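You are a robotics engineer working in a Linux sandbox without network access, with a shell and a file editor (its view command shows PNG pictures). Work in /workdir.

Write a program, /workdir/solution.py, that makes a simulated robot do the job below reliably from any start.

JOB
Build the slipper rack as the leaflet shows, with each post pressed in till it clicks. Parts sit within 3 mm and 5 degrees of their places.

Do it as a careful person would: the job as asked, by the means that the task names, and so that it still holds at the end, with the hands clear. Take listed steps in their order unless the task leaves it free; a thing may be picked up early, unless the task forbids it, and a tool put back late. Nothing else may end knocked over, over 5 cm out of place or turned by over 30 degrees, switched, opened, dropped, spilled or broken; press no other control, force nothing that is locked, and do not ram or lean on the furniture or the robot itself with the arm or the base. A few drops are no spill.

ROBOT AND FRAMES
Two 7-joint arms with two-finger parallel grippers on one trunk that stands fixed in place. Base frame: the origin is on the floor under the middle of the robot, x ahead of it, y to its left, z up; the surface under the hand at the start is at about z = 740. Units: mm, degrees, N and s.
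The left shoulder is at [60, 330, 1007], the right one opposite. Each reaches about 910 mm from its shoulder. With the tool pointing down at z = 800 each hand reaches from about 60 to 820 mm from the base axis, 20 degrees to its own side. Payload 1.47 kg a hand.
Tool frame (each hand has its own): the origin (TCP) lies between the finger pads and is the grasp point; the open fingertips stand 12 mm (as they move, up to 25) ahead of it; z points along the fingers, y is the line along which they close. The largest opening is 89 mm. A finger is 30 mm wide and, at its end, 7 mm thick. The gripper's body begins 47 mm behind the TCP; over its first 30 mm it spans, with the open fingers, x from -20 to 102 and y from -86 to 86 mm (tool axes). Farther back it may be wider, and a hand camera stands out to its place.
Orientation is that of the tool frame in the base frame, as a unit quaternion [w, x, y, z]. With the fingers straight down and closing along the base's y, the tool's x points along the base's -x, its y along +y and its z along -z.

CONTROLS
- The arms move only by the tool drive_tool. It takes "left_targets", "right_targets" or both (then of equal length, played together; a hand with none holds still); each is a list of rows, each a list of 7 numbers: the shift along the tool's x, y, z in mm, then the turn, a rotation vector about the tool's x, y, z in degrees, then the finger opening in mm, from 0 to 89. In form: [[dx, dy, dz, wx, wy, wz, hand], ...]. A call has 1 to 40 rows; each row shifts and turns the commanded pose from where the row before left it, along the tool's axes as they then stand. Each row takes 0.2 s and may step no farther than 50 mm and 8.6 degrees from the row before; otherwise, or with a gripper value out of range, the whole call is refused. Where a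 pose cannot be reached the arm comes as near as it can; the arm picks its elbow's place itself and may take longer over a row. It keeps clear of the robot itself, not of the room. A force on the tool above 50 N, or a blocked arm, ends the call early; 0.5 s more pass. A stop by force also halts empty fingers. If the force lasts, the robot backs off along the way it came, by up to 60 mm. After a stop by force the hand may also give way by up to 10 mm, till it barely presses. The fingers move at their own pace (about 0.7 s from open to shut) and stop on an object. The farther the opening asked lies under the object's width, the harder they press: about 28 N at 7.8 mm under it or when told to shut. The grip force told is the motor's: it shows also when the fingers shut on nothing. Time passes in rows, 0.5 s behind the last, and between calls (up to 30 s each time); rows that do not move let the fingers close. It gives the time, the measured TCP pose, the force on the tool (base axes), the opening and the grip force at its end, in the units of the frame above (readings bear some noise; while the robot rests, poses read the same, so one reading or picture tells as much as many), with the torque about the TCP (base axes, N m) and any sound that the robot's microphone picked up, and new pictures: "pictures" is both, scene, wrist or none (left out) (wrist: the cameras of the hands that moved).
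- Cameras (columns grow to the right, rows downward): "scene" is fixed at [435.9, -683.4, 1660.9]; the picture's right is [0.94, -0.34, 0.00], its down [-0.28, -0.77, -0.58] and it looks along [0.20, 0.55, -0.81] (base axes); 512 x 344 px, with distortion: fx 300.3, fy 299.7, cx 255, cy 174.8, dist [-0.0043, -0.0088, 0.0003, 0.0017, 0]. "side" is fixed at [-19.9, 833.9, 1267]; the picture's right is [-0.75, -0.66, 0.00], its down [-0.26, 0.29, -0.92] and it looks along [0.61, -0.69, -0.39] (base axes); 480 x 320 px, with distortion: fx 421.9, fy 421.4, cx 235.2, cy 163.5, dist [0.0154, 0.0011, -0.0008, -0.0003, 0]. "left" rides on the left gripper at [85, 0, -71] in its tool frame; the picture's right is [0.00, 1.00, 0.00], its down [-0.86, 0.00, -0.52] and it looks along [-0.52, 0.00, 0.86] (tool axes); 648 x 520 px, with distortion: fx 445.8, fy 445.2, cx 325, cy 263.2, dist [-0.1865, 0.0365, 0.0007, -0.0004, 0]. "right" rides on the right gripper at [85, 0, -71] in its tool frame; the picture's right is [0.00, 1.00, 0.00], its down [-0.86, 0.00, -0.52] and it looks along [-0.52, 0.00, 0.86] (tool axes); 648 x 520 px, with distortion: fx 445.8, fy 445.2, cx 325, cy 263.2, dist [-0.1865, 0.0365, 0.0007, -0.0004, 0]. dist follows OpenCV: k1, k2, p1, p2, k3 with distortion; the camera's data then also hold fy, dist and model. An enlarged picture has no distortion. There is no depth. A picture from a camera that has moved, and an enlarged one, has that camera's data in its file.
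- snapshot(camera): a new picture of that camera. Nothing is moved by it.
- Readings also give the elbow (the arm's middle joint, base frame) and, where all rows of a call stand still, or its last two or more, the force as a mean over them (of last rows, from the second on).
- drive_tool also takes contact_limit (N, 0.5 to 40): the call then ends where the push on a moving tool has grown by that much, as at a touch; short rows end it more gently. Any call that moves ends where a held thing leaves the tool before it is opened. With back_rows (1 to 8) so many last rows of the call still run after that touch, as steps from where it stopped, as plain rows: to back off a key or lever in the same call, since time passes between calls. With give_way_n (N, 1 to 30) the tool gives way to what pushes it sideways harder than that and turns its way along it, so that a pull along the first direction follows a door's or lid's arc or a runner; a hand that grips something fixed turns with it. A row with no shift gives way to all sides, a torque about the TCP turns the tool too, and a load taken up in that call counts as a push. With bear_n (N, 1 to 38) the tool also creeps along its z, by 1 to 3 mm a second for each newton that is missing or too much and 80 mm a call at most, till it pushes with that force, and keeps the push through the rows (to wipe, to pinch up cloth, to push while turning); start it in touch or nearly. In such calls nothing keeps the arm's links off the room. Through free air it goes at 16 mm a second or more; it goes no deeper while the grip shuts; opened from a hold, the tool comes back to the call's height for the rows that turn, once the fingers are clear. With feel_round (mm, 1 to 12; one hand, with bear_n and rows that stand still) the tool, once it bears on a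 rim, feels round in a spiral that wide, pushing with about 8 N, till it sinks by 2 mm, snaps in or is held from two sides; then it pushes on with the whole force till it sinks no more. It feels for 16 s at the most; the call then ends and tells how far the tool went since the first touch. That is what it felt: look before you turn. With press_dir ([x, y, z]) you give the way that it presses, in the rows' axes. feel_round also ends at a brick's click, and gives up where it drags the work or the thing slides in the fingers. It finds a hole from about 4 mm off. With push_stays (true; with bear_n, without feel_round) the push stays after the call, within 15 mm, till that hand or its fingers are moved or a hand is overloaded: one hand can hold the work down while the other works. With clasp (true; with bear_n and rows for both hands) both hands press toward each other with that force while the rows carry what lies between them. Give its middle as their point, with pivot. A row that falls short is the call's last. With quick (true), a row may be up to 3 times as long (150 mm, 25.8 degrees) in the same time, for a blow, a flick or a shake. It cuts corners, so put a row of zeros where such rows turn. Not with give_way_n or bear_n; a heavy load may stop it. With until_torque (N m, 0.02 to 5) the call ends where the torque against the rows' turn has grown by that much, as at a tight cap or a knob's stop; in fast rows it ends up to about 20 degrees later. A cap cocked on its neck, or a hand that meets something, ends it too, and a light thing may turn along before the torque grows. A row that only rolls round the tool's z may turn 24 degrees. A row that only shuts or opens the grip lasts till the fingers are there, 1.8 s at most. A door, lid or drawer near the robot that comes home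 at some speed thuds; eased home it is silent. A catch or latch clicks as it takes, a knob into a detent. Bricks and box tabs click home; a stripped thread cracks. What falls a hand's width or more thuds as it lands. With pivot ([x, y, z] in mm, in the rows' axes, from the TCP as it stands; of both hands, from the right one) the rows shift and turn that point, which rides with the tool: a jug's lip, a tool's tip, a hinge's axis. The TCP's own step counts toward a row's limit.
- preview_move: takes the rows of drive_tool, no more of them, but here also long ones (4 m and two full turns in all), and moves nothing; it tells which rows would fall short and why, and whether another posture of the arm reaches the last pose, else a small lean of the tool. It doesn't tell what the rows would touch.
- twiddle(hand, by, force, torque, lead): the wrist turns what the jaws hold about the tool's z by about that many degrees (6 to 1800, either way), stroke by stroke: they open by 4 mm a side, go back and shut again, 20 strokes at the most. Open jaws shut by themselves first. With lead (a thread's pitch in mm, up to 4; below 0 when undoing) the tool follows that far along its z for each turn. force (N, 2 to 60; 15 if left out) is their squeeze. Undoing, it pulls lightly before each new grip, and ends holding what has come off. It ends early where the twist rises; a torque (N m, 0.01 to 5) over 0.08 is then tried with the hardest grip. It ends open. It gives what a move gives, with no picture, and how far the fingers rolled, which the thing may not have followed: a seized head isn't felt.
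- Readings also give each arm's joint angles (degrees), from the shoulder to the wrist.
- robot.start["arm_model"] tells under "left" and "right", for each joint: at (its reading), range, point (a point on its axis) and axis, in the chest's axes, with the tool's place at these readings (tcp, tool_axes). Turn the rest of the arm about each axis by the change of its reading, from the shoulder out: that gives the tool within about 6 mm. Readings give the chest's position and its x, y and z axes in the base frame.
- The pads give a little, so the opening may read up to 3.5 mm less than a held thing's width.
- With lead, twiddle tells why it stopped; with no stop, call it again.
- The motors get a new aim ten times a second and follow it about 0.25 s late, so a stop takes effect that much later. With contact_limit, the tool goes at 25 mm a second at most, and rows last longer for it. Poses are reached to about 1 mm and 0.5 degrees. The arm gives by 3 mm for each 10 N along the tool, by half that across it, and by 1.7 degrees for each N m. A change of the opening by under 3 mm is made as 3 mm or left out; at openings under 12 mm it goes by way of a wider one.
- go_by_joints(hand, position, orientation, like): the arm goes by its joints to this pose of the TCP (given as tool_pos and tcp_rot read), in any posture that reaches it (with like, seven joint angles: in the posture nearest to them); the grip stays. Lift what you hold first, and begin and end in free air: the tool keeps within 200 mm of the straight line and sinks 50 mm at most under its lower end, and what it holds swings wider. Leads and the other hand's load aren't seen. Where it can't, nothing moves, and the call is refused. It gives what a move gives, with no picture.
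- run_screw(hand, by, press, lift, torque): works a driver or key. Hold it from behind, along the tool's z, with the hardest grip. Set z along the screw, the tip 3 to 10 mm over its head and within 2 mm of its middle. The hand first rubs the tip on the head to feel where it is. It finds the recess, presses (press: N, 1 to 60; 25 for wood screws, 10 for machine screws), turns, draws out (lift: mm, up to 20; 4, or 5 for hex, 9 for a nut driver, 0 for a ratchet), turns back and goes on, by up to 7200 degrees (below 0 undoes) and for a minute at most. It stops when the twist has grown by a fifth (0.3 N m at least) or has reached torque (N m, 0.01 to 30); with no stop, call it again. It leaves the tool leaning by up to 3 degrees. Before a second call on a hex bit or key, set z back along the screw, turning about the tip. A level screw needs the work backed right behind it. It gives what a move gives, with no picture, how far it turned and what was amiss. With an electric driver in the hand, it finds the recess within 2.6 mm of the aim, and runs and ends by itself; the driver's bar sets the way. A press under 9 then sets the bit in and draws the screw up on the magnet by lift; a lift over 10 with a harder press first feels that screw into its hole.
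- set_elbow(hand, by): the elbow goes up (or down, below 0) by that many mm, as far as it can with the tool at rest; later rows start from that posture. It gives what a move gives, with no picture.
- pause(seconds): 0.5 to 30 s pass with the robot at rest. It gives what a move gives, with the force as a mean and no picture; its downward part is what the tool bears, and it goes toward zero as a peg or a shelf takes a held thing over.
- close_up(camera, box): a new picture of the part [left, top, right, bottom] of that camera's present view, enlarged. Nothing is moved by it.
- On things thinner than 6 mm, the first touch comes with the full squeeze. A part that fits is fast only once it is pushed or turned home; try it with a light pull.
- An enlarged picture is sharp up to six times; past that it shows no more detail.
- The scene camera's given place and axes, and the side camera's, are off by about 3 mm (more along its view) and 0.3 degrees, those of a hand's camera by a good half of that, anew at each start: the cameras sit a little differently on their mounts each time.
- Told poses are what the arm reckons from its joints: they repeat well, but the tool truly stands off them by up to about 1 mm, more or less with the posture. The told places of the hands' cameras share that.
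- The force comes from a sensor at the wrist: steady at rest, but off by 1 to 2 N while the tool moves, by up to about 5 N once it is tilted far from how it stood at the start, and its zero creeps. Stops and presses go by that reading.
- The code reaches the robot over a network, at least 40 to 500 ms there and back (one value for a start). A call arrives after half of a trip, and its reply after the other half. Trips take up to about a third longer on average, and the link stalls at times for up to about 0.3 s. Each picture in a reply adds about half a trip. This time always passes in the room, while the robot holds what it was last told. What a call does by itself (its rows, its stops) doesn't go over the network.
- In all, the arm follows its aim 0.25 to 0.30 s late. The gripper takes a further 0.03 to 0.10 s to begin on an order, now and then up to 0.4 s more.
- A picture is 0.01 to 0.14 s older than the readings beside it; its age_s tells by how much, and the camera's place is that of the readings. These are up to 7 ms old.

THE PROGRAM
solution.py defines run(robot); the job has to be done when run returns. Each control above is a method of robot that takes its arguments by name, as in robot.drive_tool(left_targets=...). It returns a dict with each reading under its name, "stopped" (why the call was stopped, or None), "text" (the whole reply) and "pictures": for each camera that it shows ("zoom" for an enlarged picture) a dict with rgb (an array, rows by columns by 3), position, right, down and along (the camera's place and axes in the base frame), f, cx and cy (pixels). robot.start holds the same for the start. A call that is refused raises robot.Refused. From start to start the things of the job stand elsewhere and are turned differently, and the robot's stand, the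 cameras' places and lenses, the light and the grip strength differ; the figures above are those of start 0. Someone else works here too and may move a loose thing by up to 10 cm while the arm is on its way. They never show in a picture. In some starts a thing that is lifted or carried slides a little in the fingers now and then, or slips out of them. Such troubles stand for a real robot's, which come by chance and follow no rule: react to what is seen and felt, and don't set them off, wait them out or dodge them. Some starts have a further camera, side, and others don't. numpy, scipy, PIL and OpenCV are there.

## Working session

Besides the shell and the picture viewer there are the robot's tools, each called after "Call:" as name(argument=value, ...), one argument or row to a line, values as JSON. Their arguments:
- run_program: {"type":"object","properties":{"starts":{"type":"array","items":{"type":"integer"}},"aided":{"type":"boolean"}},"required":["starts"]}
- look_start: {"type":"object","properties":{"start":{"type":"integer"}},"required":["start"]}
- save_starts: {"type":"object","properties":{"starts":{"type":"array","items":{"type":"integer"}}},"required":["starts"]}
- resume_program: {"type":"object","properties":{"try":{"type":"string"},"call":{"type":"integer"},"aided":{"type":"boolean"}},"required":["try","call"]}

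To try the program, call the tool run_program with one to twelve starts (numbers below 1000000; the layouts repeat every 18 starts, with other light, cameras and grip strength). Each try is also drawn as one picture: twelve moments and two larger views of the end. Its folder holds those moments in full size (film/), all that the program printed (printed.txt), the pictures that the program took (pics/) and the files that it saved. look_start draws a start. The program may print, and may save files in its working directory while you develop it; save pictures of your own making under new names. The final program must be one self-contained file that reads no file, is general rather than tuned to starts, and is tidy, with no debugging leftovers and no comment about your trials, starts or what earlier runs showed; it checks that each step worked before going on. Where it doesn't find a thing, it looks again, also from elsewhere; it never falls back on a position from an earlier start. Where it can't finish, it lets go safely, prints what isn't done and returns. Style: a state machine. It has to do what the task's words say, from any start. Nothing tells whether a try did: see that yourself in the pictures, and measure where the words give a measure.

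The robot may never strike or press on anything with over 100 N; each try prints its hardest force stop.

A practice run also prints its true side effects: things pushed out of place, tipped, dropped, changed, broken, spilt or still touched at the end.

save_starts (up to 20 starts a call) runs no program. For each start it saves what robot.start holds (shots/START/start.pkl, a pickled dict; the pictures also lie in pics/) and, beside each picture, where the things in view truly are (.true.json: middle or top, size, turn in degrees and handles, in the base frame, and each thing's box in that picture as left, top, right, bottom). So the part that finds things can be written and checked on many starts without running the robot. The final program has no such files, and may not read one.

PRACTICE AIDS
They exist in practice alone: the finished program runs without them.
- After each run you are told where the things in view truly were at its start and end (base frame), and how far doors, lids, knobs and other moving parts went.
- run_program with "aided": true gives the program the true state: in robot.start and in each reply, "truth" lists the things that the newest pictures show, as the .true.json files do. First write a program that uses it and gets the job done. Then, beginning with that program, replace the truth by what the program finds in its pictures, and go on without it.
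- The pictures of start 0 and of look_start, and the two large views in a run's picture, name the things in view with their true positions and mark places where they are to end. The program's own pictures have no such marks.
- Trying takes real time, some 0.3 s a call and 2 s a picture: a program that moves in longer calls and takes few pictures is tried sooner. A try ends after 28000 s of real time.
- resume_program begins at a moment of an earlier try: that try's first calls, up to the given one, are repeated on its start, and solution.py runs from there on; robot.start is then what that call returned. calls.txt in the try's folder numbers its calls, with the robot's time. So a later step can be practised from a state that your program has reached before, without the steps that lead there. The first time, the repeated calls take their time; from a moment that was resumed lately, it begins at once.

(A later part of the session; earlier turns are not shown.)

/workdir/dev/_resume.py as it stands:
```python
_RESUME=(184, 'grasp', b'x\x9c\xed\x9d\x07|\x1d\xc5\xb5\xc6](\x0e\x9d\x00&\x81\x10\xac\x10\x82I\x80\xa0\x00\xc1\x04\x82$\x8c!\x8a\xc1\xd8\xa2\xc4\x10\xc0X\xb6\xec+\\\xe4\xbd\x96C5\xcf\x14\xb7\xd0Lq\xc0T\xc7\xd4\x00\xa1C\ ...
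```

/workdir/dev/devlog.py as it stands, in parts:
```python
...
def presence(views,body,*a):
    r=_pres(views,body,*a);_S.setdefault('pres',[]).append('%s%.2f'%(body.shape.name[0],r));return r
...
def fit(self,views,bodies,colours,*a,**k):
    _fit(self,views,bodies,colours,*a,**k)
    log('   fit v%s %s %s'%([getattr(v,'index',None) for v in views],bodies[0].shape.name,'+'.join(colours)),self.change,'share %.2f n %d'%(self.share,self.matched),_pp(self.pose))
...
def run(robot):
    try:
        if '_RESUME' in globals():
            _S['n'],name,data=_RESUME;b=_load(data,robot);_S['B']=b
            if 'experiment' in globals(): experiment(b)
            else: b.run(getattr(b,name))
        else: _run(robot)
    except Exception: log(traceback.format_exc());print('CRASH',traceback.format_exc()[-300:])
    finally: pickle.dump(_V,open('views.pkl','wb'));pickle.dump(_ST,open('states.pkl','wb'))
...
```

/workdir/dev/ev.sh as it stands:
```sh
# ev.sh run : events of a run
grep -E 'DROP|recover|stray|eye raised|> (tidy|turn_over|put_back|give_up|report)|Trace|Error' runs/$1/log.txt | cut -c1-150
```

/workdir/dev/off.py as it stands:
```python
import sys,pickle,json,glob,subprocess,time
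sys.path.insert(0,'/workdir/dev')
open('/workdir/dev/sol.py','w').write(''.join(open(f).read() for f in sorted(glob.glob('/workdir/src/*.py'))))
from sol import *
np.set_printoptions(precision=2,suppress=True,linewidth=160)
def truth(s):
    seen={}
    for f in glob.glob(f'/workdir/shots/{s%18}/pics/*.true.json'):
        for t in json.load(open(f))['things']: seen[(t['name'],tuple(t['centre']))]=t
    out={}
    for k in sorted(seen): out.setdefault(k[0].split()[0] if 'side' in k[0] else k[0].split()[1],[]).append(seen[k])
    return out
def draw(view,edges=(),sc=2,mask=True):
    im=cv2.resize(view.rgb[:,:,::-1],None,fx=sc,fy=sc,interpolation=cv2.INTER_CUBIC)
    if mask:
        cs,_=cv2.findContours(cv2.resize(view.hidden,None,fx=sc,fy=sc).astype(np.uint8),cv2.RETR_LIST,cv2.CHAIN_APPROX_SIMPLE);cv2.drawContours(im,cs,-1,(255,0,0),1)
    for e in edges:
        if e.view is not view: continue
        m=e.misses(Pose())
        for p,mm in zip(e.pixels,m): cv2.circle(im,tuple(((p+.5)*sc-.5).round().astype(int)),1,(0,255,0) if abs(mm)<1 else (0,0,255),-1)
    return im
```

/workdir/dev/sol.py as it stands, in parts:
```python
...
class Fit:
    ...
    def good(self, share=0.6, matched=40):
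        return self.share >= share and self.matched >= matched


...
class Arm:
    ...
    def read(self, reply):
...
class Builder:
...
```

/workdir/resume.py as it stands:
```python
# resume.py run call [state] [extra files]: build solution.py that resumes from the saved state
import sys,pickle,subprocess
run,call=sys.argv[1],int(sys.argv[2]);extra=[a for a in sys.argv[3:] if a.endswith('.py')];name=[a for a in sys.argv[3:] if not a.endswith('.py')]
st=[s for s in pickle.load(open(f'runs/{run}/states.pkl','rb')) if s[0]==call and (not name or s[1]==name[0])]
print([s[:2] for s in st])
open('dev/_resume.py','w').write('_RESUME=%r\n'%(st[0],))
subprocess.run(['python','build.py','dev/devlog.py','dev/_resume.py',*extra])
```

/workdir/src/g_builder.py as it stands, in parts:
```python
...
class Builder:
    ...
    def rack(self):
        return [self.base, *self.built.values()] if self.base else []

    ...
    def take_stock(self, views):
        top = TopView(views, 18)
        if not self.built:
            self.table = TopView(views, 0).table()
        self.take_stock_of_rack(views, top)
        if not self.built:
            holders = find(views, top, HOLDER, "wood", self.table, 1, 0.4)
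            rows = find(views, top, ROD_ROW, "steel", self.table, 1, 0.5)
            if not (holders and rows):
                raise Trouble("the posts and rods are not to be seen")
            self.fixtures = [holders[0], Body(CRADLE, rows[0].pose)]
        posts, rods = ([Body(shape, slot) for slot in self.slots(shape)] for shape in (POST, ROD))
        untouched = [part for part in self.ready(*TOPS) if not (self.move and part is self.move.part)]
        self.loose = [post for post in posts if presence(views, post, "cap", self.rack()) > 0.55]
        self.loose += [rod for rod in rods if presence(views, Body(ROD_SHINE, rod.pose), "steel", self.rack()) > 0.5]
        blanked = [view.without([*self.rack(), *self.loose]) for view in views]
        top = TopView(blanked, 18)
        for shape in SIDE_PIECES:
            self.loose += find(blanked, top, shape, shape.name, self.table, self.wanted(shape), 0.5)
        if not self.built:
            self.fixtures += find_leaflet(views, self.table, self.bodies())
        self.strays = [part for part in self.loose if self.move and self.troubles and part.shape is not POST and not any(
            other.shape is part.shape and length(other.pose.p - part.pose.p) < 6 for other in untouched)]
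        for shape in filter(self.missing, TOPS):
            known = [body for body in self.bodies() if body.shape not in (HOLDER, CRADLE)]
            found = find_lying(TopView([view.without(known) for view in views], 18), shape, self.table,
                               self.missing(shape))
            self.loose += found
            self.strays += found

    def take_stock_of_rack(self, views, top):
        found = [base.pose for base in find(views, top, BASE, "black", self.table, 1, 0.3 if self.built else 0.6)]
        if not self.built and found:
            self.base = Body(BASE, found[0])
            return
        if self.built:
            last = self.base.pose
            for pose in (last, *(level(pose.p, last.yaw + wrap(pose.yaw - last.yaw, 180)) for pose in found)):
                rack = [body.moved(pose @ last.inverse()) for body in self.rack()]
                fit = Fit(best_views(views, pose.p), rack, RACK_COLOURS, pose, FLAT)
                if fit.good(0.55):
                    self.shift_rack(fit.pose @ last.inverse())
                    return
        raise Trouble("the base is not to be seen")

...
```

```bash
cd /workdir && python - <<'E'
import re
s=open('src/g_builder.py').read()
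s=s.replace('presence(views, post, "cap", self.rack()) > 0.55','presence(views, post, "cap", self.rack()) > 0.95')
s=s.replace('if fit.good(0.55):','if fit.good(0.45):')
open('src/g_builder.py','w').write(s)
s=open('dev/devlog.py').read()
s=s.replace("_S['B']=b\n            if 'experiment'","_S['B']=b;b.__dict__.setdefault('failed_grasps',[])\n            if 'experiment'")
open('dev/devlog.py','w').write(s)
E
grep -n "failed_grasps" dev/devlog.py; cat dev/t5.py; cat build.py; for r in 028_start1 028_start2 028_start6 028_start7 028_start12; do echo $r; sh dev/ev.sh $r | head -12; done
```

```text
67:            _S['n'],name,data=_RESUME;b=_load(data,robot);_S['B']=b;b.__dict__.setdefault('failed_grasps',[])
from off import *
class Rob:
    start={s+k:v for s in('left','right') for k,v in(('_tcp_rot',[0,1,0,0]),('_tool_pos',[400,0,1100]),('_contact_force',[0,0,0]),('_gripper_width',89),('_joint angles',[0]*7))}
def world(s):
    T=truth(s);b=Builder(Rob());x0=T['rod'][0]['centre'][0];dy=round((min(r['centre'][1] for r in T['rod'])+394)/50)*50
    b.table=(MAP_X[:,None]>x0-218)&(MAP_Y[None]>dy-620)&(MAP_Y[None]<dy+680)&(MAP_X[:,None]<1090)
    t=T['base'][0];b.base=Body(BASE,level([*t['centre'][:2],740],t['yaw']))
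    h=Body(HOLDER,level((x0+120,dy+345,740),90));c=Body(CRADLE,level((x0,dy-295,740)))
    b.fixtures=[h,c,Body(Shape('leaflet',[Box((0,200),(-210,210),(0,270))]),level((x0+225,dy-63,740)))]
    b.loose=[Body(S,level([*t['centre'][:2],740],t['yaw']-90)) for S,k in((TEAL,'teal'),(PINK,'pink')) for t in T[k]]+[Body(POST,h.pose@Pose(p)) for p in HOLDER_SLOTS]+[Body(ROD,c.pose@Pose(p)) for p in CRADLE_SLOTS]
    b.calibrated=True;return b
if __name__=='__main__':
  ims=[]
  for s in map(int,sys.argv[1:] or range(18)):
    b=world(s);state=b.arrange;line='';t0=time.time();n=0
    try:
        while state!=b.inspect and n<80:
            n+=1;state=state()
            if state in (b.locate,b.find_rack):
                m=b.move;g=m.part.pose@m.grasp;goal=b.base.pose@m.goal if m.place else m.goal;r=goal@m.hold.inverse()
                line+=' %s%s%d/%d'%('' if m.place else '*',m.part.shape.name[:2],m.arm.strain(g),m.arm.strain(r))
                m.part.pose=goal
                if m.place:
                    b.loose.remove(m.part);b.built[m.place]=m.part;m.arm.told=r;plan_press(m.arm,m.part,b.bodies())
                elif m.part is b.base: pass
                state=b.choose if b.built else b.arrange
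                if len(b.built)==1 and m.place:
                    im=(footprint(b.bodies(),0)*120+b.table*100).astype(np.uint8)[::-1,::-1][100:];ims.append(cv2.resize(im,None,fx=.4,fy=.4,interpolation=cv2.INTER_AREA))
    except Trouble as e: line+=' TROUBLE '+str(e)
    print(s,b.site and (b.site.p[:2],round(b.site.yaw)),'%.0fs'%(time.time()-t0),line,flush=True)
  while len(ims)%3: ims.append(ims[0]*0)
  cv2.imwrite('v/a.png',np.vstack([np.hstack(ims[i:i+3]) for i in range(0,len(ims),3)]))
import glob,sys
src=''.join(open(f).read() for f in sorted(glob.glob('/workdir/src/*.py')))
open('/workdir/dev/sol.py','w').write(src)
extra=''.join('\n\n'+open(f).read() for f in sys.argv[1:])
open('/workdir/solution.py','w').write(src.rstrip()+'\n'+extra)
028_start1
   DROP post in grasp
> recover t 311.6 call 119 the post slipped out of the fingers
> recover t 376.3 call 145 the fingers missed the post
> tidy t 412.2 call 160
   stray post mid [698.7 366.4 773.8] axis [-2.  -9.8  0.6] roll 0 notch -0.10
> tidy t 477.6 call 187
   stray post mid [698.4 366.5 775.2] axis [-2.  -9.8  0.7] roll 0 notch -0.11
> tidy t 543.4 call 216
   stray post mid [698.9 366.4 773.5] axis [-2.1 -9.8  0.5] roll 0 notch -0.10
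> tidy t 606.4 call 244
   stray post mid [698.9 366.4 773.1] axis [-2.1 -9.8  0.4] roll 0 notch -0.02
> tidy t 672.6 call 275
028_start2
> recover t 433.0 call 190 the teal slipped out of the fingers
> tidy t 469.9 call 206
   stray teal mid [596.7 625.7 756.4] axis [ 9.  -4.4  0. ] roll 0 notch 0.29
   DROP rod in align
> recover t 570.4 call 248 the rod slipped out of the fingers
> tidy t 607.2 call 265
   stray rod mid [543.6 -60.4 764. ] axis [ 8.8  4.7 -0.9] roll 0 notch 0.14
> recover t 639.6 call 275 the fingers met something on the way to the rod
> tidy t 674.8 call 290
   stray rod mid [544.1 -60.4 764.1] axis [ 8.8  4.7 -0.9] roll 0 notch 0.20
> recover t 710.3 call 303 the fingers missed the rod
> tidy t 745.7 call 318
028_start6
> recover t 454.6 call 205 the teal is not where it was
> tidy t 491.3 call 221
   stray teal mid [470.3 445.9 757. ] axis [ 1.1 -9.9  0. ] roll 0 notch 0.32
   DROP rod in align
> recover t 676.6 call 307 the rod slipped out of the fingers
> tidy t 712.0 call 323
   stray rod mid [ 514.  -256.1  766.3] axis [ 7.6  6.4 -1.1] roll 0 notch 0.06
> tidy t 751.0 call 339
   stray rod mid [ 574.8 -323.3  766.4] axis [10.  0. -0.] roll 0 notch -0.00
   DROP post in align
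> recover t 838.8 call 376 the post slipped out of the fingers
> tidy t 873.2 call 391
028_start7
> recover t 248.9 call 99 the post slipped out of the fingers
> tidy t 281.7 call 113
   stray post mid [552.9 296.8 752.2] axis [-9.7 -2.3  0.4] roll 1 notch -0.02
> tidy t 344.5 call 140
   stray post mid [553.  296.6 751.7] axis [-9.7 -2.3  0.4] roll 1 notch -0.05
> recover t 457.9 call 195 the teal slipped out of the fingers
> tidy t 494.5 call 212
   stray teal mid [484.7 327.7 757.6] axis [ 4.3 -9.   0. ] roll 0 notch 0.35
   stray pink mid [564.3 405.4 762.2] axis [ -0.8 -10.    0. ] roll 0 notch 0.44
   DROP pink in grasp
> recover t 530.5 call 225 the pink slipped out of the fingers
> tidy t 565.8 call 240
028_start12
> recover t 62.8 call 18 the teal is not where it was
> tidy t 107.2 call 35
   stray teal mid [430.9 199.3 754.8] axis [-6.7 -7.5  0. ] roll 0 notch 0.33
> recover t 134.2 call 43 the teal does not stand upright
> tidy t 174.6 call 57
   stray teal mid [431.  199.2 755.1] axis [-6.7 -7.5 -0. ] roll 0 notch 0.36
> recover t 200.6 call 64 the teal is not where it was
> tidy t 242.1 call 79
   stray teal mid [431.1 199.1 754.5] axis [-6.7 -7.5  0. ] roll 0 notch 0.32
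> recover t 267.8 call 86 the teal is not where it was
> tidy t 309.7 call 101
   stray teal mid [431.2 199.3 754.5] axis [-6.7 -7.5  0. ] roll 0 notch 0.33
```

```bash
cd /workdir && python build.py && (timeout 500 python dev/t5.py 0 1 2 3 4 5 6 7 8 > /tmp/a.txt & timeout 500 python dev/t5.py 9 10 11 12 13 14 15 16 17 > /tmp/b.txt; wait; cat /tmp/a.txt /tmp/b.txt | cut -c1-260); sh dev/ev.sh 028_start6 | tail -n +12 | head; python resume.py 028_start6 406 tidy
```

```text
0 (array([516.,  66.]), 90) 3s  *te1/1 *te1/1 *pi1/0 *ba25/11 po5/2 po0/0 po0/0 po10/10 te1/0 te1/0 ro0/1 ro0/0 ro0/0 po22/10 po0/0 po17/10 po10/10 pi0/10 pi0/0 ro0/10 ro0/0 ro0/0
1 (array([460.,  58.]), 90) 2s  *te1/4 *ba1/1 po0/0 po0/0 po0/0 po0/0 te1/0 te9/0 ro0/0 ro0/0 ro0/0 po0/0 po0/0 po0/0 po0/1 pi8/0 pi13/19 ro0/0 ro0/0 ro0/0
2 (array([460., 130.]), 90) 2s  *ba1/1 po0/0 po10/0 po0/0 po0/0 te1/0 te1/0 ro0/0 ro0/0 ro0/0 po0/0 po0/0 po0/0 po2/0 pi4/0 pi1/0 ro0/0 ro0/0 ro0/11
3 (array([516., 154.]), 90) 2s  *te0/1 *ba0/1 po2/0 po10/0 po0/0 po0/0 te1/0 te1/0 ro10/10 ro0/1 ro0/0 po10/10 po11/10 po15/10 po21/10 pi2/0 pi5/0 ro23/23 ro15/16 ro0/10
4 (array([460.,  66.]), 90) 2s  *ba0/1 po0/0 po0/0 po0/0 po0/0 te1/0 te1/0 ro0/0 ro0/0 ro0/0 po0/0 po0/0 po0/0 po0/0 pi1/0 pi13/9 ro0/0 ro0/0 ro0/0
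5 (array([516.,  58.]), 90) 2s  *pi0/2 *ba1/1 po0/0 po0/0 po0/0 po12/10 te1/0 te3/0 ro0/0 ro0/0 ro0/1 po0/0 po10/10 po10/10 po10/10 pi13/0 pi2/0 ro0/0 ro0/0 ro0/7
6 (array([516.,  18.]), 66) 2s  *pi0/1 *ba1/1 po0/0 po0/0 po0/0 po0/0 te1/0 te1/0 ro0/0 ro0/0 ro0/0 po0/0 po0/0 po0/0 po10/10 pi6/0 pi3/0 ro0/0 ro0/0 ro0/0
7 (array([516.,  82.]), 90) 2s  *ba1/1 po2/0 po0/0 po20/10 po0/0 te1/0 te1/0 ro0/0 ro0/0 ro0/1 po0/0 po10/10 po10/10 po10/10 pi1/0 *pi33/1 pi1/0 ro0/0 ro0/0 ro0/16
8 (array([548.,  42.]), 48) 2s  *ba1/1 po0/0 po0/0 po0/9 po0/0 te1/0 te1/0 ro0/0 ro0/0 ro0/0 po0/0 po0/0 po10/10 po0/0 pi1/0 *pi35/1 pi1/0 ro0/1 ro0/0 ro0/0
9 (array([516.,  66.]), 90) 3s  *te0/1 *pi1/0 *pi1/0 *ba13/11 po0/0 po5/0 po10/10 po0/2 te0/0 te1/0 ro0/0 ro0/0 ro0/1 po0/0 po22/10 po17/10 po10/10 pi9/0 pi9/0 ro0/0 ro0/0 ro0/10
10 (array([516.,  98.]), 90) 2s  *ba0/1 po2/0 po0/0 po0/0 po20/10 te1/0 te7/0 ro0/0 ro0/0 ro0/0 po10/10 po0/0 po10/10 po10/10 pi1/0 *pi48/31 pi1/0 ro15/13 ro0/3 ro0/0
11 (array([460.,  34.]), 90) 2s  *ba1/1 po0/0 po0/0 po0/0 po0/0 te1/0 te1/0 ro0/0 ro0/0 ro0/1 po0/0 po0/0 po0/0 po0/12 pi1/0 pi1/0 ro0/0 ro0/0 ro0/1
12 (array([460., 154.]), 90) 2s  *te1/3 *ba1/1 po0/0 po0/0 po10/0 po2/0 te6/0 te3/0 ro0/0 ro0/0 ro0/0 po0/0 po0/0 po0/0 po0/0 pi0/10 *pi36/3 pi3/0 ro15/10 ro0/5 ro0/0
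13 (array([476.,  42.]), 84) 2s  *te1/1 *ba1/1 po0/0 po0/0 po0/0 po0/0 te1/0 te10/10 ro0/0 ro0/0 ro0/0 po0/0 po0/0 po0/0 po0/11 pi1/0 pi1/0 ro0/0 ro0/0 ro0/0
14 (array([516., 122.]), 90) 2s  *ba1/1 po2/0 po10/0 po0/0 po0/0 te1/0 te1/0 ro0/6 ro0/0 ro0/0 po10/10 po11/10 po15/10 po21/10 pi2/0 pi4/0 ro15/22 ro0/14 ro0/0
15 (array([516.,  50.]), 90) 2s  *ba1/1 po0/0 po0/0 po0/0 po0/8 te1/0 te1/0 ro0/0 ro0/1 ro0/1 po12/10 po10/10 po10/10 po10/10 pi1/0 pi30/30 ro0/0 ro0/1 ro0/4
16 (array([516.,  10.]), 90) 2s  *ba0/1 po10/10 po0/0 po0/0 po0/0 te1/0 te1/0 ro0/1 ro0/1 ro0/1 po20/20 po12/10 po10/10 po10/10 pi11/10 pi1/0 ro0/1 ro0/1 ro0/1
17 (array([476.,  34.]), 96) 2s  *ba1/0 po0/0 po0/0 po0/0 po0/0 te3/0 te1/1 ro0/1 ro0/1 ro0/1 po0/0 po0/0 po0/0 po10/10 pi1/0 pi1/1 ro0/1 ro0/1 ro0/1
> tidy t 873.2 call 391
   stray post mid [559.9 -26.4 754. ] axis [-4.  -9.2  0.5] roll 0 notch -0.03
> tidy t 920.4 call 406
   stray post mid [545.1 546.4 754.8] axis [8.5 5.2 0.7] roll -1 notch -0.09
> recover t 953.6 call 419 the rack is not where it was
> put_back t 955.4 call 420
> tidy t 1002.8 call 441
   stray post mid [541.3 547.8 754. ] axis [8.3 5.6 0.6] roll -1 notch -0.03
> recover t 1035.4 call 453 the rack is not where it was
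> put_back t 1037.2 call 454
[(406, 'tidy')]
```

```bash
cd /workdir && cat > dev/x2.py <<'E'
def experiment(b):
    # run until no strays are left and one more part is built
    choose=Builder.choose;seen={}
    def c(self):
        if not self.strays and not self.unpressed:
            seen.setdefault('n',len(self.built))
            if len(self.built)>seen['n']: return self.finish
        return choose(self)
    Builder.choose=c;b.troubles=min(b.troubles,2)
    b.run(getattr(b,_RESUME[1]))
E
python resume.py 028_start6 406 tidy dev/x2.py
```

```text
[(406, 'tidy')]
```

Call:
resume_program(
  try="028_start6",
  call=406,
)

```text
start 6: the program ran to its end; ended at 1109 s after 76 calls; force stops 0; side effects: none; picture: runs/029_start6/film.png
truly, at the start (base frame, mm): rack base middle [580.0, -3.0, 753.0], turned -90.0 degrees; teal side piece middle [405.0, 317.0, 761.0], turned 179.0 degrees; teal side piece middle [458.0, 382.0, 761.0], turned 6.0 degrees; shelf rod middle [575.0, -246.0, 762.0], turned 90.0 degrees; shelf rod middle [575.0, -284.0, 762.0], turned 90.0 degrees; shelf rod middle [575.0, -326.0, 762.0], turned 90.0 degrees; pink side piece middle [576.0, 357.0, 754.0], turned 154.0 degrees; pink side piece middle [432.0, 70.0, 754.0], turned -172.0 degrees; shelf rod middle [575.0, -366.0, 762.0], turned 90.0 degrees; shelf rod middle [575.0, -404.0, 762.0], turned 90.0 degrees; shelf rod middle [575.0, -444.0, 762.0], turned 90.0 degrees; rack post middle [670.0, 370.0, 799.0], turned -90.0 degrees; rack post middle [670.0, 320.0, 799.0], turned -90.0 degrees; rack post middle [670.0, 270.0, 799.0], turned -90.0 degrees; rack post middle [670.0, 220.0, 799.0], turned -90.0 degrees; rack post middle [720.0, 370.0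, 799.0], turned -90.0 degrees
truly, at the end (base frame, mm): rack base middle [468.0, 8.0, 753.0], turned -90.0 degrees; teal side piece middle [468.0, -142.0, 862.0], turned 90.0 degrees; teal side piece middle [468.0, 158.0, 862.0], turned -90.0 degrees; shelf rod middle [510.0, 8.0, 865.0], turned -180.0 degrees; shelf rod middle [468.0, 8.0, 865.0], turned -180.0 degrees; shelf rod middle [426.0, 8.0, 865.0], turned -180.0 degrees; pink side piece middle [576.0, 357.0, 754.0], turned 154.0 degrees; pink side piece middle [712.0, 509.0, 754.0], turned -150.0 degrees; shelf rod middle [575.0, -366.0, 762.0], turned 90.0 degrees; shelf rod middle [575.0, -404.0, 762.0], turned 90.0 degrees; shelf rod middle [575.0, -444.0, 762.0], turned 90.0 degrees; rack post middle [393.0, -142.0, 805.0], turned 170.0 degrees; rack post middle [543.0, 158.0, 805.0], turned -78.0 degrees; rack post middle [543.0, -142.0, 922.0], turned 17.0 degrees; rack post middle [543.0, -142.0, 805.0], turned -90.0 degrees; rack post middle [720.0, 370.0, 799.0], turned -90.0 degrees
Not done: 2 x post not in place, 3 x rod not in place, 2 x pink not in place.
```

```bash
cd /workdir && cut -c1-210 runs/029_start6/log.txt | head -90
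```

```text
> tidy t 0 call 406
    #407 l n7 [540.  470.3 905. ] h23.4 l31.0 F [ 0.1 -0.3 -0.4] w 88.8 J 90 10 -102 144 21 8 -7 
    #408 l n2 [540.1 470.1 905.1] h23.2 l31.0 F [ 0.1 -0.3 -0.5] w 88.8 J 90 10 -102 144 21 8 -7 
    #409 l n12 [ 478.9  540.1 1060.5] h25.0 l0.0 F [ 0.1 -0.3 -0.7] w 88.8 J 94 4 -123 104 4 78 -4 
    #410 l n0 [ 479.8  539.5 1059.7] h25.1 l0.3 F [-0.1 -0.3 -0.5] w 88.8 J -22 -2 -4 104 0 78 -2 
    #411 l n12 [492.8 582.  904.8] h23.1 l31.0 F [-0.2 -0.6 -0.3] w 88.8 J -21 -3 -8 144 18 8 -23 
    #412 l n2 [492.9 581.9 905.1] h23.1 l31.0 F [-0.2 -0.5 -0.3] w 88.8 J -21 -3 -8 144 18 8 -23 
   fit v[0, 1] post black+steel [ 1.   0.6  4.3  0.  -2.8 -0.8 -0.1] share 0.65 n 150 [546.6 545.  753.8] h29.2 l2.8
   fit v[0, 1] post black+steel [ 0.9  0.9  5.3  0.  -0.2 -1.8 -0. ] share 0.45 n 105 [546.3 545.2 754.8] h28.2 l0.2
   stray post mid [546.6 545.  750.3] axis [8.7 4.9 0.5] roll 0 notch 0.01
> grasp t 933.9 call 412
    #413 l n10 [545.7 544.8 817.4] h29.3 l0.3 F [ 0.1 -0.6 -0.4] w 31.4 J -19 23 -5 113 3 44 4 
    #414 l n13 [546.7 545.7 766.7] h29.3 l0.3 F [ 0.4 -0.6 -0.6] w 31.4 J -20 29 -4 114 3 38 3 
    #415 l n1 [546.6 545.6 766.8] h29.3 l0.4 F [ 0.2 -0.7 -0.5] w 18.9 J -19 29 -5 114 3 37 3 
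    #416 l n6 [546.9 546.1 806.8] h29.3 l0.4 F [ 0.4 -0.3 -0.9] w 18.9 J -19 24 -5 114 3 42 4 
> set_down t 953.5 call 416
    #417 l n15 [519.3 500.8 821.3] h109.9 l3.1 F [ 0.1 -0.4 -1. ] w 18.9 J -6 16 -16 123 11 42 80 
    #418 l n12 [519.7 500.1 774.5] h110.3 l2.7 F [-0.1 -0.6 -0.8] w 18.9 J -6 22 -14 124 14 35 78 
    #419 l n8 [519.5 500.9 769. ] h110.4 l2.5 F [-0.3 -0.5  0.1] w 18.9 J -6 23 -14 124 14 34 78 ['stopped in row 8 (left hand): the force on']
    #420 l n1 [519.5 500.8 768.8] h110.4 l3.3 F [ 0.  -0.3 -0.2] w 32.6 J -7 23 -14 124 15 35 78 
    #421 l n4 [519.5 500.6 814.3] h110.4 l3.3 F [ 0.  -0.3 -0.4] w 32.6 J -6 17 -16 123 12 41 80 
> tidy t 964.8 call 421
    #422 l n19 [542.5 507.4 904.1] h20.3 l30.8 F [-0.3 -0.3 -0.5] w 88.8 J -5 0 -15 142 -2 7 2 
    #423 l n2 [542.5 507.4 904.2] h20.3 l30.9 F [-0.2 -0.3 -0.6] w 88.8 J -5 0 -15 142 -2 7 2 
    #424 l n7 [428.5 467.2 904.8] h20.3 l30.9 F [-0.4 -0.4 -0.8] w 88.8 J -14 -25 -11 165 -17 9 12 
    #425 l n2 [428.7 467.3 904.8] h20.3 l30.8 F [-0.4 -0.5 -0.7] w 88.8 J -14 -25 -11 165 -17 9 12 
   fit v[2, 3] post black+steel [ 1.3 -0.7  4.3  0.  -3.  -0.5 -0.2] share 0.68 n 157 [522.2 499.5 753.8] h110.5 l3.0
   fit v[2, 3] post black+steel [ 1.3 -0.8  4.8  0.  -0.1 -0.3 -0.1] share 0.42 n 99 [522.3 499.5 754.3] h110.7 l0.1
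   stray post mid [522.2 499.5 750.3] axis [-3.5  9.4  0.5] roll 0 notch 0.01
> grasp t 973.3 call 425
    #426 l n19 [514.5 517.2 818.1] h-69.6 l0.2 F [ 0.  -0.2 -0.6] w 31.4 J 5 18 -28 123 13 42 -101 
    #427 l n13 [514.9 518.8 767.4] h-69.6 l0.1 F [ 0.1 -0.5 -0.5] w 31.4 J 2 25 -25 123 18 35 -105 
    #428 l n1 [514.9 518.7 767.5] h-69.6 l0.1 F [ 0.2 -0.5 -0.2] w 18.9 J 2 25 -25 123 18 35 -105 
    #429 l n6 [515.  518.6 807.7] h-69.6 l0.1 F [ 0.2 -0.4 -0.9] w 18.9 J 4 20 -27 123 14 40 -102 
> turn_over t 986.6 call 429
    #430 l n29 [ 450.6   -0.1 1099.9] h-89.9 l46.6 F [-0.2  0.2 -0.9] w 18.9 J 33 -10 -7 119 49 58 -86 
    #431 r n24 [ 450.3 -106.8 1179.5] h90.0 l46.6 F [ 1.4 -0.4  0.3] w 47.7 J -20 -18 22 111 53 86 -93 
    #432 r n16 [ 451.2  -62.4 1137.6] h90.0 l46.6 F [ 1.5 -0.2  0.1] w 47.7 J -17 -17 27 116 55 77 -93 
    #433 r n1 [ 450.9  -62.3 1137.2] h90.1 l46.5 F [ 0.1 -0.3  0.2] w 18.9 J -17 -17 27 116 55 77 -93 
    #434 l n1 [ 450.7   -0.2 1099.9] h-89.7 l46.6 F [-0.2 -0.1 -0.5] w 48.5 J 33 -10 -7 119 49 58 -86 
    #435 l n6 [ 450.5   54.7 1151.7] h-89.7 l46.6 F [-0.4 -0.6 -0.5] w 48.5 J 30 -15 -11 115 44 69 -84 
    #436 l n16 [ 444.1   74.5 1100. ] h5.0 l89.9 F [-0.5  0.3 -0.7] w 48.5 J 28 -13 -23 141 92 79 -40 
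    #437 r n8 [ 444.3  -84.6 1100. ] h84.7 l89.9 F [ 1.6 -0.4  0.4] w 18.9 J -16 -13 16 142 96 88 -129 
    #438 l n19 [ 450.     0.6 1100.2] h4.8 l89.9 F [-0.3  0.1 -0.9] w 48.5 J 33 -9 -16 137 102 72 -41 
    #439 l n1 [ 450.     0.7 1099.7] h4.8 l89.9 F [-0.5  0.1 -0.7] w 18.9 J 33 -9 -16 137 102 72 -41 
    #440 r n1 [ 444.3  -84.7 1100.2] h-171.7 l89.9 F [ 1.5 -0.5 -0.4] w 47.7 J -16 -13 15 142 96 88 -130 
    #441 r n6 [ 437.1 -159.  1100.2] h-179.8 l90.0 F [ 1.9 -0.7 -0.2] w 47.7 J -21 -12 7 141 86 98 -130 
    #442 r n25 [ 478.7 -539.9 1060.1] h-25.0 l0.3 F [ 0.9  0.6 -0.1] w 47.7 J -33 -2 6 104 0 78 -2 
> align t 1026.9 call 442
    #443 l n20 [ 517.9 -164.   997.6] h-45.1 l10.0 F [ 0.1 -0.1 -0.5] w 18.9 J 50 34 -4 68 2 68 2 
    #444 l n2 [ 518.  -164.2  997.4] h-45.1 l10.0 F [ 0.2  0.1 -0.4] w 18.9 J 50 34 -4 68 2 68 2 
   fit v[4] post cap+black [-0.5 -0.6  3.1  0.1 -0.4  0.   0.1] share 0.30 n 18 [ 519.3 -163.7  993.6] h-45.1 l9.7
   fit v[4] base black+teal+pink+cap [-0.5 -1.2  0.   0.   0.  -0.1 -0.2] share 0.78 n 232 [ 543.8 -141.8  866. ] h90.0 l0.0
> insert t 1032.5 call 444
    #445 l n5 [ 541.5 -140.7  994.6] h-45.0 l10.1 F [-0.2 -0.3 -0.2] w 18.9 J 47 33 -4 69 3 68 -2 
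    #446 l n4 [ 543.2 -140.7  988. ] h-45.6 l9.9 F [ 0.1 -0.4 -0.2] w 18.9 J 47 34 -4 70 2 67 -2 
    #447 l n14 [ 542.3 -140.7  968.9] h-45.0 l9.9 F [-0.6  0.6 -0.1] w 18.9 J 46 34 -3 73 2 64 -2 ['stopped in row 13 (left hand): the force o']
    #448 l n4 [ 542.5 -141.2  968.7] h-45.0 l10.4 F [-1.8  1.8  8.4] w 18.9 J 47 33 -3 74 2 63 -2 
    #449 l n3 [ 542.2 -140.7  968.8] h-45.0 l10.4 F [ 0.2 -0.2  2.3] w 18.9 J 46 33 -3 74 2 63 -2 
    #450 l n1 [ 541.4 -140.2  966.7] h-45.0 l9.8 F [ 0.1 -0.2 -0.6] w 31.4 J 46 34 -3 73 2 63 -2 
    #451 l n4 [ 541.6 -140.1 1011.9] h-45.0 l9.8 F [ 0.  -0.2 -0.4] w 31.4 J 46 34 -3 66 2 71 -2 
> press t 1044.2 call 451
    #452 l n5 [ 547.3 -145.5 1028.5] h-44.3 l20.1 F [-0.2  0.2 -0.4] w 0.0 J 47 26 -3 79 2 55 -1 
    #453 l n2 [ 548.9 -146.4 1018.4] h-44.4 l20.1 F [ 0.  -0.2 -0.4] w 0.0 J 47 26 -3 80 1 54 -1 
    #454 l n13 [ 548.3 -145.9 1006.8] h-44.3 l20.0 F [ 0.  -0.1  0.5] w 0.0 J 47 26 -3 82 2 52 -1 ['stopped in row 13 (left hand): the force o']
    #455 l n5 [ 550.5 -147.9 1006.1] h-44.3 l21.8 F [ 0.3 -0.2 22.9] w 0.0 J 46 26 -3 84 2 49 -1 
    #456 l n5 [ 550.7 -149.8 1006.1] h-44.3 l22.1 F [-0.7 -0.2  0.6] w 0.0 J 46 26 -2 84 2 48 -1 ['heard: snap', 'stops so far: 1', 'stopped in row 5 (left hand): the arm was blocked; the commanded pose is now 
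    #457 l n6 [ 551.1 -149.4 1005.9] h-44.2 l22.2 F [-0.4 -0.2  0.1] w 0.0 J 46 26 -2 84 2 48 -1 ['stops so far: 1']
    #458 l n3 [ 551.1 -149.1 1030.5] h-44.2 l22.2 F [ 0.1  0.2 -0.4] w 0.0 J 46 25 -2 81 1 52 -1 ['stops so far: 1']
> choose t 1056.6 call 458
> find_rack t 1056.6 call 458
    #459 l n11 [ 469.2    8.5 1119.1] h-45.3 l0.2 F [ 0.1 -0.4 -0.4] w 31.8 J 41 10 -3 80 1 90 -8 ['stops so far: 1']
    #460 l n2 [ 469.2    8.3 1119.2] h-45.3 l0.2 F [ 0.1 -0.4 -0.3] w 31.8 J 41 10 -3 80 1 90 -8 ['stops so far: 1']
   fit v[5] base black+teal+pink+cap [-0.1 -0.6  0.   0.   0.   0.1 -0.3] share 0.89 n 360 [469.3   8.  740. ] h90.1 l0.0
> locate t 1060.5 call 460 post [721.  270.9 743. ] -> [-150.   75.  126.]
    #461 l n21 [719.7 272.2 897.2] h-44.9 l0.4 F [ 0.3  0.  -0.4] w 31.8 J 13 44 -13 66 10 72 -44 ['stops so far: 1']
    #462 l n2 [719.6 270.7 897.3] h-44.9 l0.2 F [ 0.1 -0.1 -0.5] w 31.8 J 13 44 -13 67 10 71 -45 ['stops so far: 1']
    #463 l n2 [719.6 270.8 897.3] h-44.9 l0.2 F [ 0.1 -0.1 -0.5] w 31.8 J 13 44 -13 67 10 71 -45 ['stops so far: 1']
   fit v[6] holder wood+cap [-0.8  0.2  0.   0.   0.  -0.  -1. ] share 0.75 n 271 [720.8 270.1 743. ] h90.2 l0.0
> grasp t 1067.7 call 463
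    #464 l n4 [720.6 269.4 892.5] h-44.9 l0.3 F [-0.1  0.  -0.3] w 31.8 J 13 44 -13 67 9 70 -44 ['stops so far: 1']
    #465 l n13 [720.6 269.9 842.2] h-45.2 l0.1 F [ 0.  -0.2 -0.2] w 31.8 J 13 47 -12 70 10 64 -45 ['stops so far: 1']
    #466 l n1 [720.6 269.9 842.3] h-45.2 l0.1 F [-0.1  0.  -0.3] w 18.9 J 13 47 -12 70 10 64 -45 ['stops so far: 1']
    #467 l n6 [720.5 269.7 881.9] h-45.2 l0.1 F [-0.5 -0.2 -1. ] w 18.9 J 13 44 -12 68 9 69 -44 ['stops so far: 1']
> align t 1075.5 call 467
    #468 l n25 [ 370.5 -165.4  997.8] h-45.1 l0.2 F [ 0.1 -0.4 -0.6] w 18.9 J 57 22 1 83 0 75 13 ['stops so far: 1']
    #469 l n2 [ 370.4 -165.4  998.1] h-45.2 l0.1 F [ 0.1 -0.4 -0.7] w 18.9 J 57 22 1 83 0 75 13 ['stops so far: 1']
   fit v[7] post cap+black [-1.3  0.1 -1.   0.1 -0.2  0.  -0.7] share 0.66 n 39 [ 370.2 -164.3  998.4] h-45.2 l0.3
   fit v[7] base black+teal+pink+cap [ 0.2  0.5  0.   0.   0.  -0.2 -0.1] share 0.90 n 527 [ 394.2 -142.   866. ] h90.0 l0.0
> insert t 1082.5 call 469
```

View /workdir/runs/029_start6/film.png

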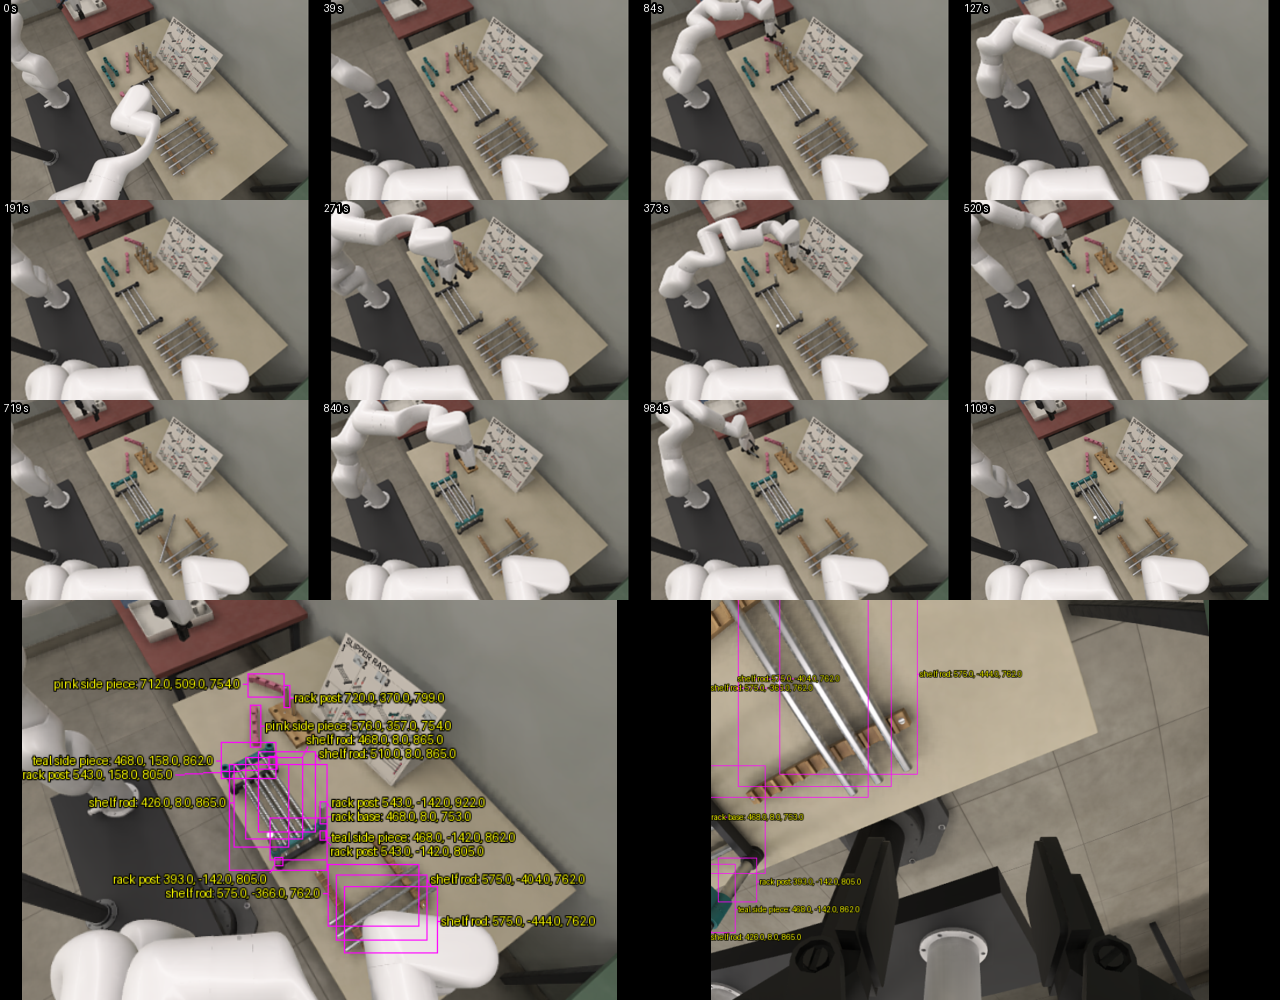

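```bash
cd /workdir && python build.py && python dev/rv.py 2 1 029_start6:4,7; python resume.py 028_start1 160 tidy dev/x2.py
```

```text
[(160, 'tidy')]
```

View /workdir/v/a.png

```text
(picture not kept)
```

```bash
cd /workdir && python resume.py 028_start1 160 tidy dev/x2.py
```

```text
[(160, 'tidy')]
```

Call:
resume_program(
  try="028_start1",
  call=160,
)

```text
start 1: the program ran to its end; ended at 1360 s after 342 calls; force stops 0; side effects: none; picture: runs/030_start1/film.png
truly, at the start (base frame, mm): rack base middle [600.0, 58.0, 753.0], turned -96.0 degrees; teal side piece middle [405.0, 366.0, 761.0], turned -7.0 degrees; teal side piece middle [438.0, 96.0, 761.0], turned 164.0 degrees; shelf rod middle [575.0, -196.0, 762.0], turned 90.0 degrees; shelf rod middle [575.0, -234.0, 762.0], turned 90.0 degrees; shelf rod middle [575.0, -276.0, 762.0], turned 90.0 degrees; pink side piece middle [548.0, 333.0, 754.0], turned 40.0 degrees; pink side piece middle [774.0, 475.0, 754.0], turned -98.0 degrees; shelf rod middle [575.0, -316.0, 762.0], turned 90.0 degrees; shelf rod middle [575.0, -354.0, 762.0], turned 90.0 degrees; shelf rod middle [575.0, -394.0, 762.0], turned 90.0 degrees; rack post middle [670.0, 420.0, 799.0], turned -90.0 degrees; rack post middle [670.0, 370.0, 799.0], turned -90.0 degrees; rack post middle [670.0, 320.0, 799.0], turned -90.0 degrees; rack post middle [670.0, 270.0, 799.0], turned -90.0 degrees; rack post middle [720.0, 420.0, 799.0], turned -90.0 degrees
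truly, at the end (base frame, mm): rack base middle [467.0, 56.0, 753.0], turned -90.0 degrees; teal side piece middle [467.0, -94.0, 862.0], turned 90.0 degrees; teal side piece middle [467.0, 206.0, 862.0], turned -90.0 degrees; shelf rod middle [509.0, 56.0, 865.0], turned -180.0 degrees; shelf rod middle [467.0, 56.0, 865.0], turned -180.0 degrees; shelf rod middle [425.0, 56.0, 865.0], turned -180.0 degrees; pink side piece middle [467.0, -94.0, 972.0], turned 90.0 degrees; pink side piece middle [774.0, 475.0, 754.0], turned -98.0 degrees; shelf rod middle [575.0, -316.0, 762.0], turned 90.0 degrees; shelf rod middle [575.0, -354.0, 762.0], turned 90.0 degrees; shelf rod middle [575.0, -394.0, 762.0], turned 90.0 degrees; rack post middle [542.0, -93.0, 805.0], turned -175.0 degrees; rack post middle [542.0, 207.0, 805.0], turned -150.0 degrees; rack post middle [392.0, -94.0, 922.0], turned -149.0 degrees; rack post middle [392.0, -94.0, 805.0], turned -90.0 degrees; rack post middle [392.0, 206.0, 922.0], turned 126.0 degrees
Not done: 3 x rod not in place, 1 x pink not in place.
```

```bash
cd /workdir && grep -v '#' runs/030_start1/log.txt | grep -v ' fit ' | cut -c1-170 | head -70
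```

```text
> tidy t 0 call 160
   stray post mid [698.8 366.4 769.7] axis [-2.1 -9.8  0.5] roll 0 notch -0.08
> choose t 419.6 call 164
> find_rack t 419.6 call 164
> locate t 454.6 call 166 post [670.1 270.2 743. ] -> [-150.   75.    9.]
> grasp t 460.3 call 168
> align t 469.0 call 172
> insert t 474.8 call 174
> press t 484.9 call 179
> tidy t 495.8 call 185
   stray post mid [698.5 366.4 770.7] axis [-2.  -9.8  0.6] roll 0 notch -0.06
> choose t 505.6 call 189
> find_rack t 505.6 call 189
> locate t 541.2 call 191 post [670.9 370.8 743. ] -> [150. -75.   9.]
> grasp t 547.4 call 193
> align t 556.0 call 197
> insert t 562.5 call 200
> press t 572.2 call 205
> tidy t 582.9 call 211
   stray post mid [698.6 366.3 770.1] axis [-2.1 -9.8  0.5] roll 0 notch -0.06
> choose t 591.8 call 216
> find_rack t 591.8 call 216
> locate t 627.3 call 218 post [720.8 370.4 743. ] -> [150.  75.   9.]
> grasp t 633.7 call 220
> align t 642.1 call 224
> insert t 648.3 call 226
> press t 658.1 call 231
> tidy t 669.0 call 237
> choose t 669.0 call 237
> find_rack t 669.0 call 237
> locate t 673.7 call 239 teal [404.9 366.4 740. ] -> [-150.    0.  101.]
> grasp t 681.7 call 242
> align t 690.0 call 246
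> insert t 697.2 call 249
> press t 710.2 call 257
> tidy t 720.5 call 263
> choose t 720.5 call 263
> find_rack t 720.5 call 263
> locate t 724.9 call 265 teal [589.7 553.4 740. ] -> [150.   0. 101.]
> grasp t 733.9 call 268
> align t 742.2 call 272
> insert t 750.2 call 275
> press t 763.3 call 283
> tidy t 773.8 call 289
> choose t 773.8 call 289
> find_rack t 773.8 call 289
> locate t 784.6 call 292 rod [ 575.6 -193.4  762. ] -> [  0.  -42.  124.5]
> grasp t 792.7 call 295
> align t 802.2 call 299
> insert t 808.2 call 301
> press t 820.3 call 306
> tidy t 831.2 call 312
> choose t 831.2 call 312
> find_rack t 831.2 call 312
> locate t 835.0 call 314 rod [ 575.4 -233.4  762. ] -> [  0.    0.  124.5]
> grasp t 843.0 call 317
> align t 852.3 call 321
> insert t 858.3 call 323
> press t 870.0 call 328
> tidy t 880.5 call 334
> choose t 880.5 call 334
> find_rack t 880.5 call 334
> locate t 884.1 call 336 rod [ 575.2 -273.4  762. ] -> [  0.   42.  124.5]
> grasp t 892.3 call 339
> align t 902.7 call 344
> insert t 908.6 call 346
> press t 920.7 call 351
> tidy t 931.3 call 357
   stray post mid [698.9 366.4 770.1] axis [-2.1 -9.8  0.5] roll 0 notch -0.06
> choose t 946.6 call 363
```

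```bash
cd /workdir && grep -v '#' runs/030_start1/log.txt | grep -v ' fit ' | cut -c1-170 | tail -n +70 | head -70; python build.py; python dev/rv.py 2 1 030_start1:0,1
```

```text
> choose t 946.6 call 363
> find_rack t 946.6 call 363
> locate t 983.4 call 366 post [720.7 271.  743. ] -> [-150.  -75.  126.]
> grasp t 990.6 call 369
> align t 999.2 call 373
> insert t 1006.6 call 376
> press t 1016.3 call 381
> tidy t 1027.7 call 387
   stray post mid [698.9 366.2 769.2] axis [-2.1 -9.8  0.4] roll 0 notch -0.04
> choose t 1037.5 call 391
> find_rack t 1037.5 call 391
> locate t 1074.8 call 394 post [670.4 320.5 743. ] -> [-150.   75.  126.]
> grasp t 1082.3 call 397
> align t 1090.7 call 401
> insert t 1097.6 call 403
> press t 1107.7 call 408
> tidy t 1118.7 call 414
   stray post mid [699.  366.3 769.8] axis [-2.1 -9.8  0.4] roll 0 notch -0.02
> choose t 1129.9 call 419
> find_rack t 1129.9 call 419
> locate t 1166.9 call 422 post [720.4 320.5 743. ] -> [150. -75. 126.]
> grasp t 1174.9 call 425
> align t 1183.6 call 429
> insert t 1189.1 call 432
> press t 1199.2 call 437
> tidy t 1210.1 call 443
   stray post mid [698.2 366.3 771.5] axis [-2.  -9.8  0.7] roll 0 notch -0.06
> grasp t 1218.7 call 447
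> turn_over t 1233.0 call 451
> align t 1277.5 call 465
> insert t 1283.5 call 467
> press t 1293.8 call 472
> choose t 1304.6 call 478
> find_rack t 1304.6 call 478
> locate t 1308.8 call 480 pink [545.7 330.7 740. ] -> [-150.    0.  218.]
> grasp t 1315.6 call 482
> align t 1324.1 call 486
> insert t 1331.9 call 489
> press t 1342.6 call 494
> finish t 1353.3 call 500
> report t 1359.9 call 502
```

View /workdir/v/a.png

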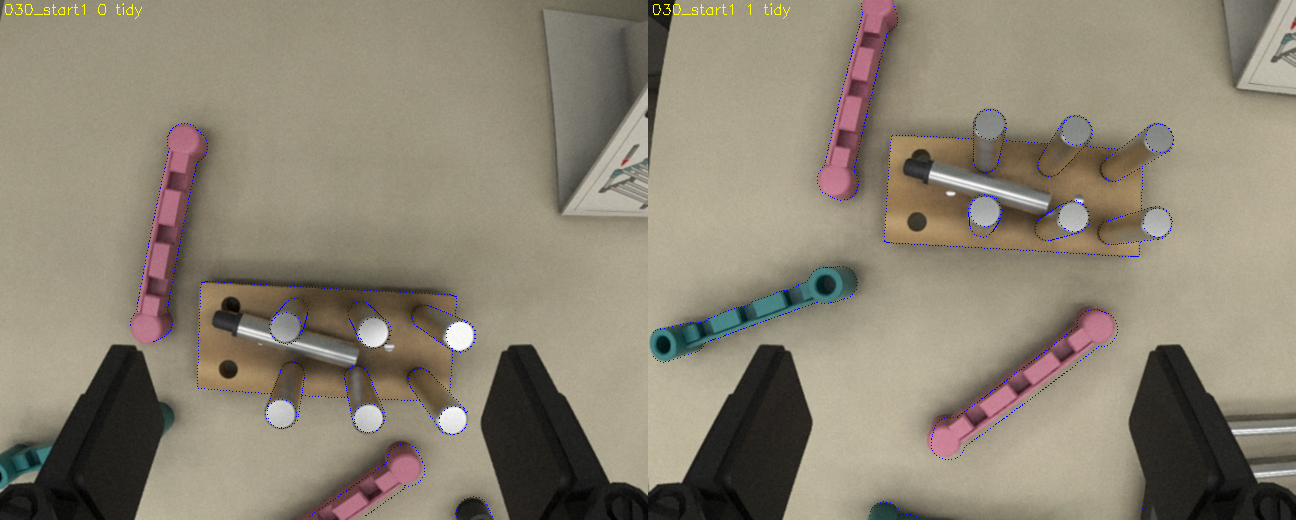

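```bash
cd /workdir && python resume.py 028_start2 265 tidy dev/x2.py
```

```text
[(265, 'tidy')]
```

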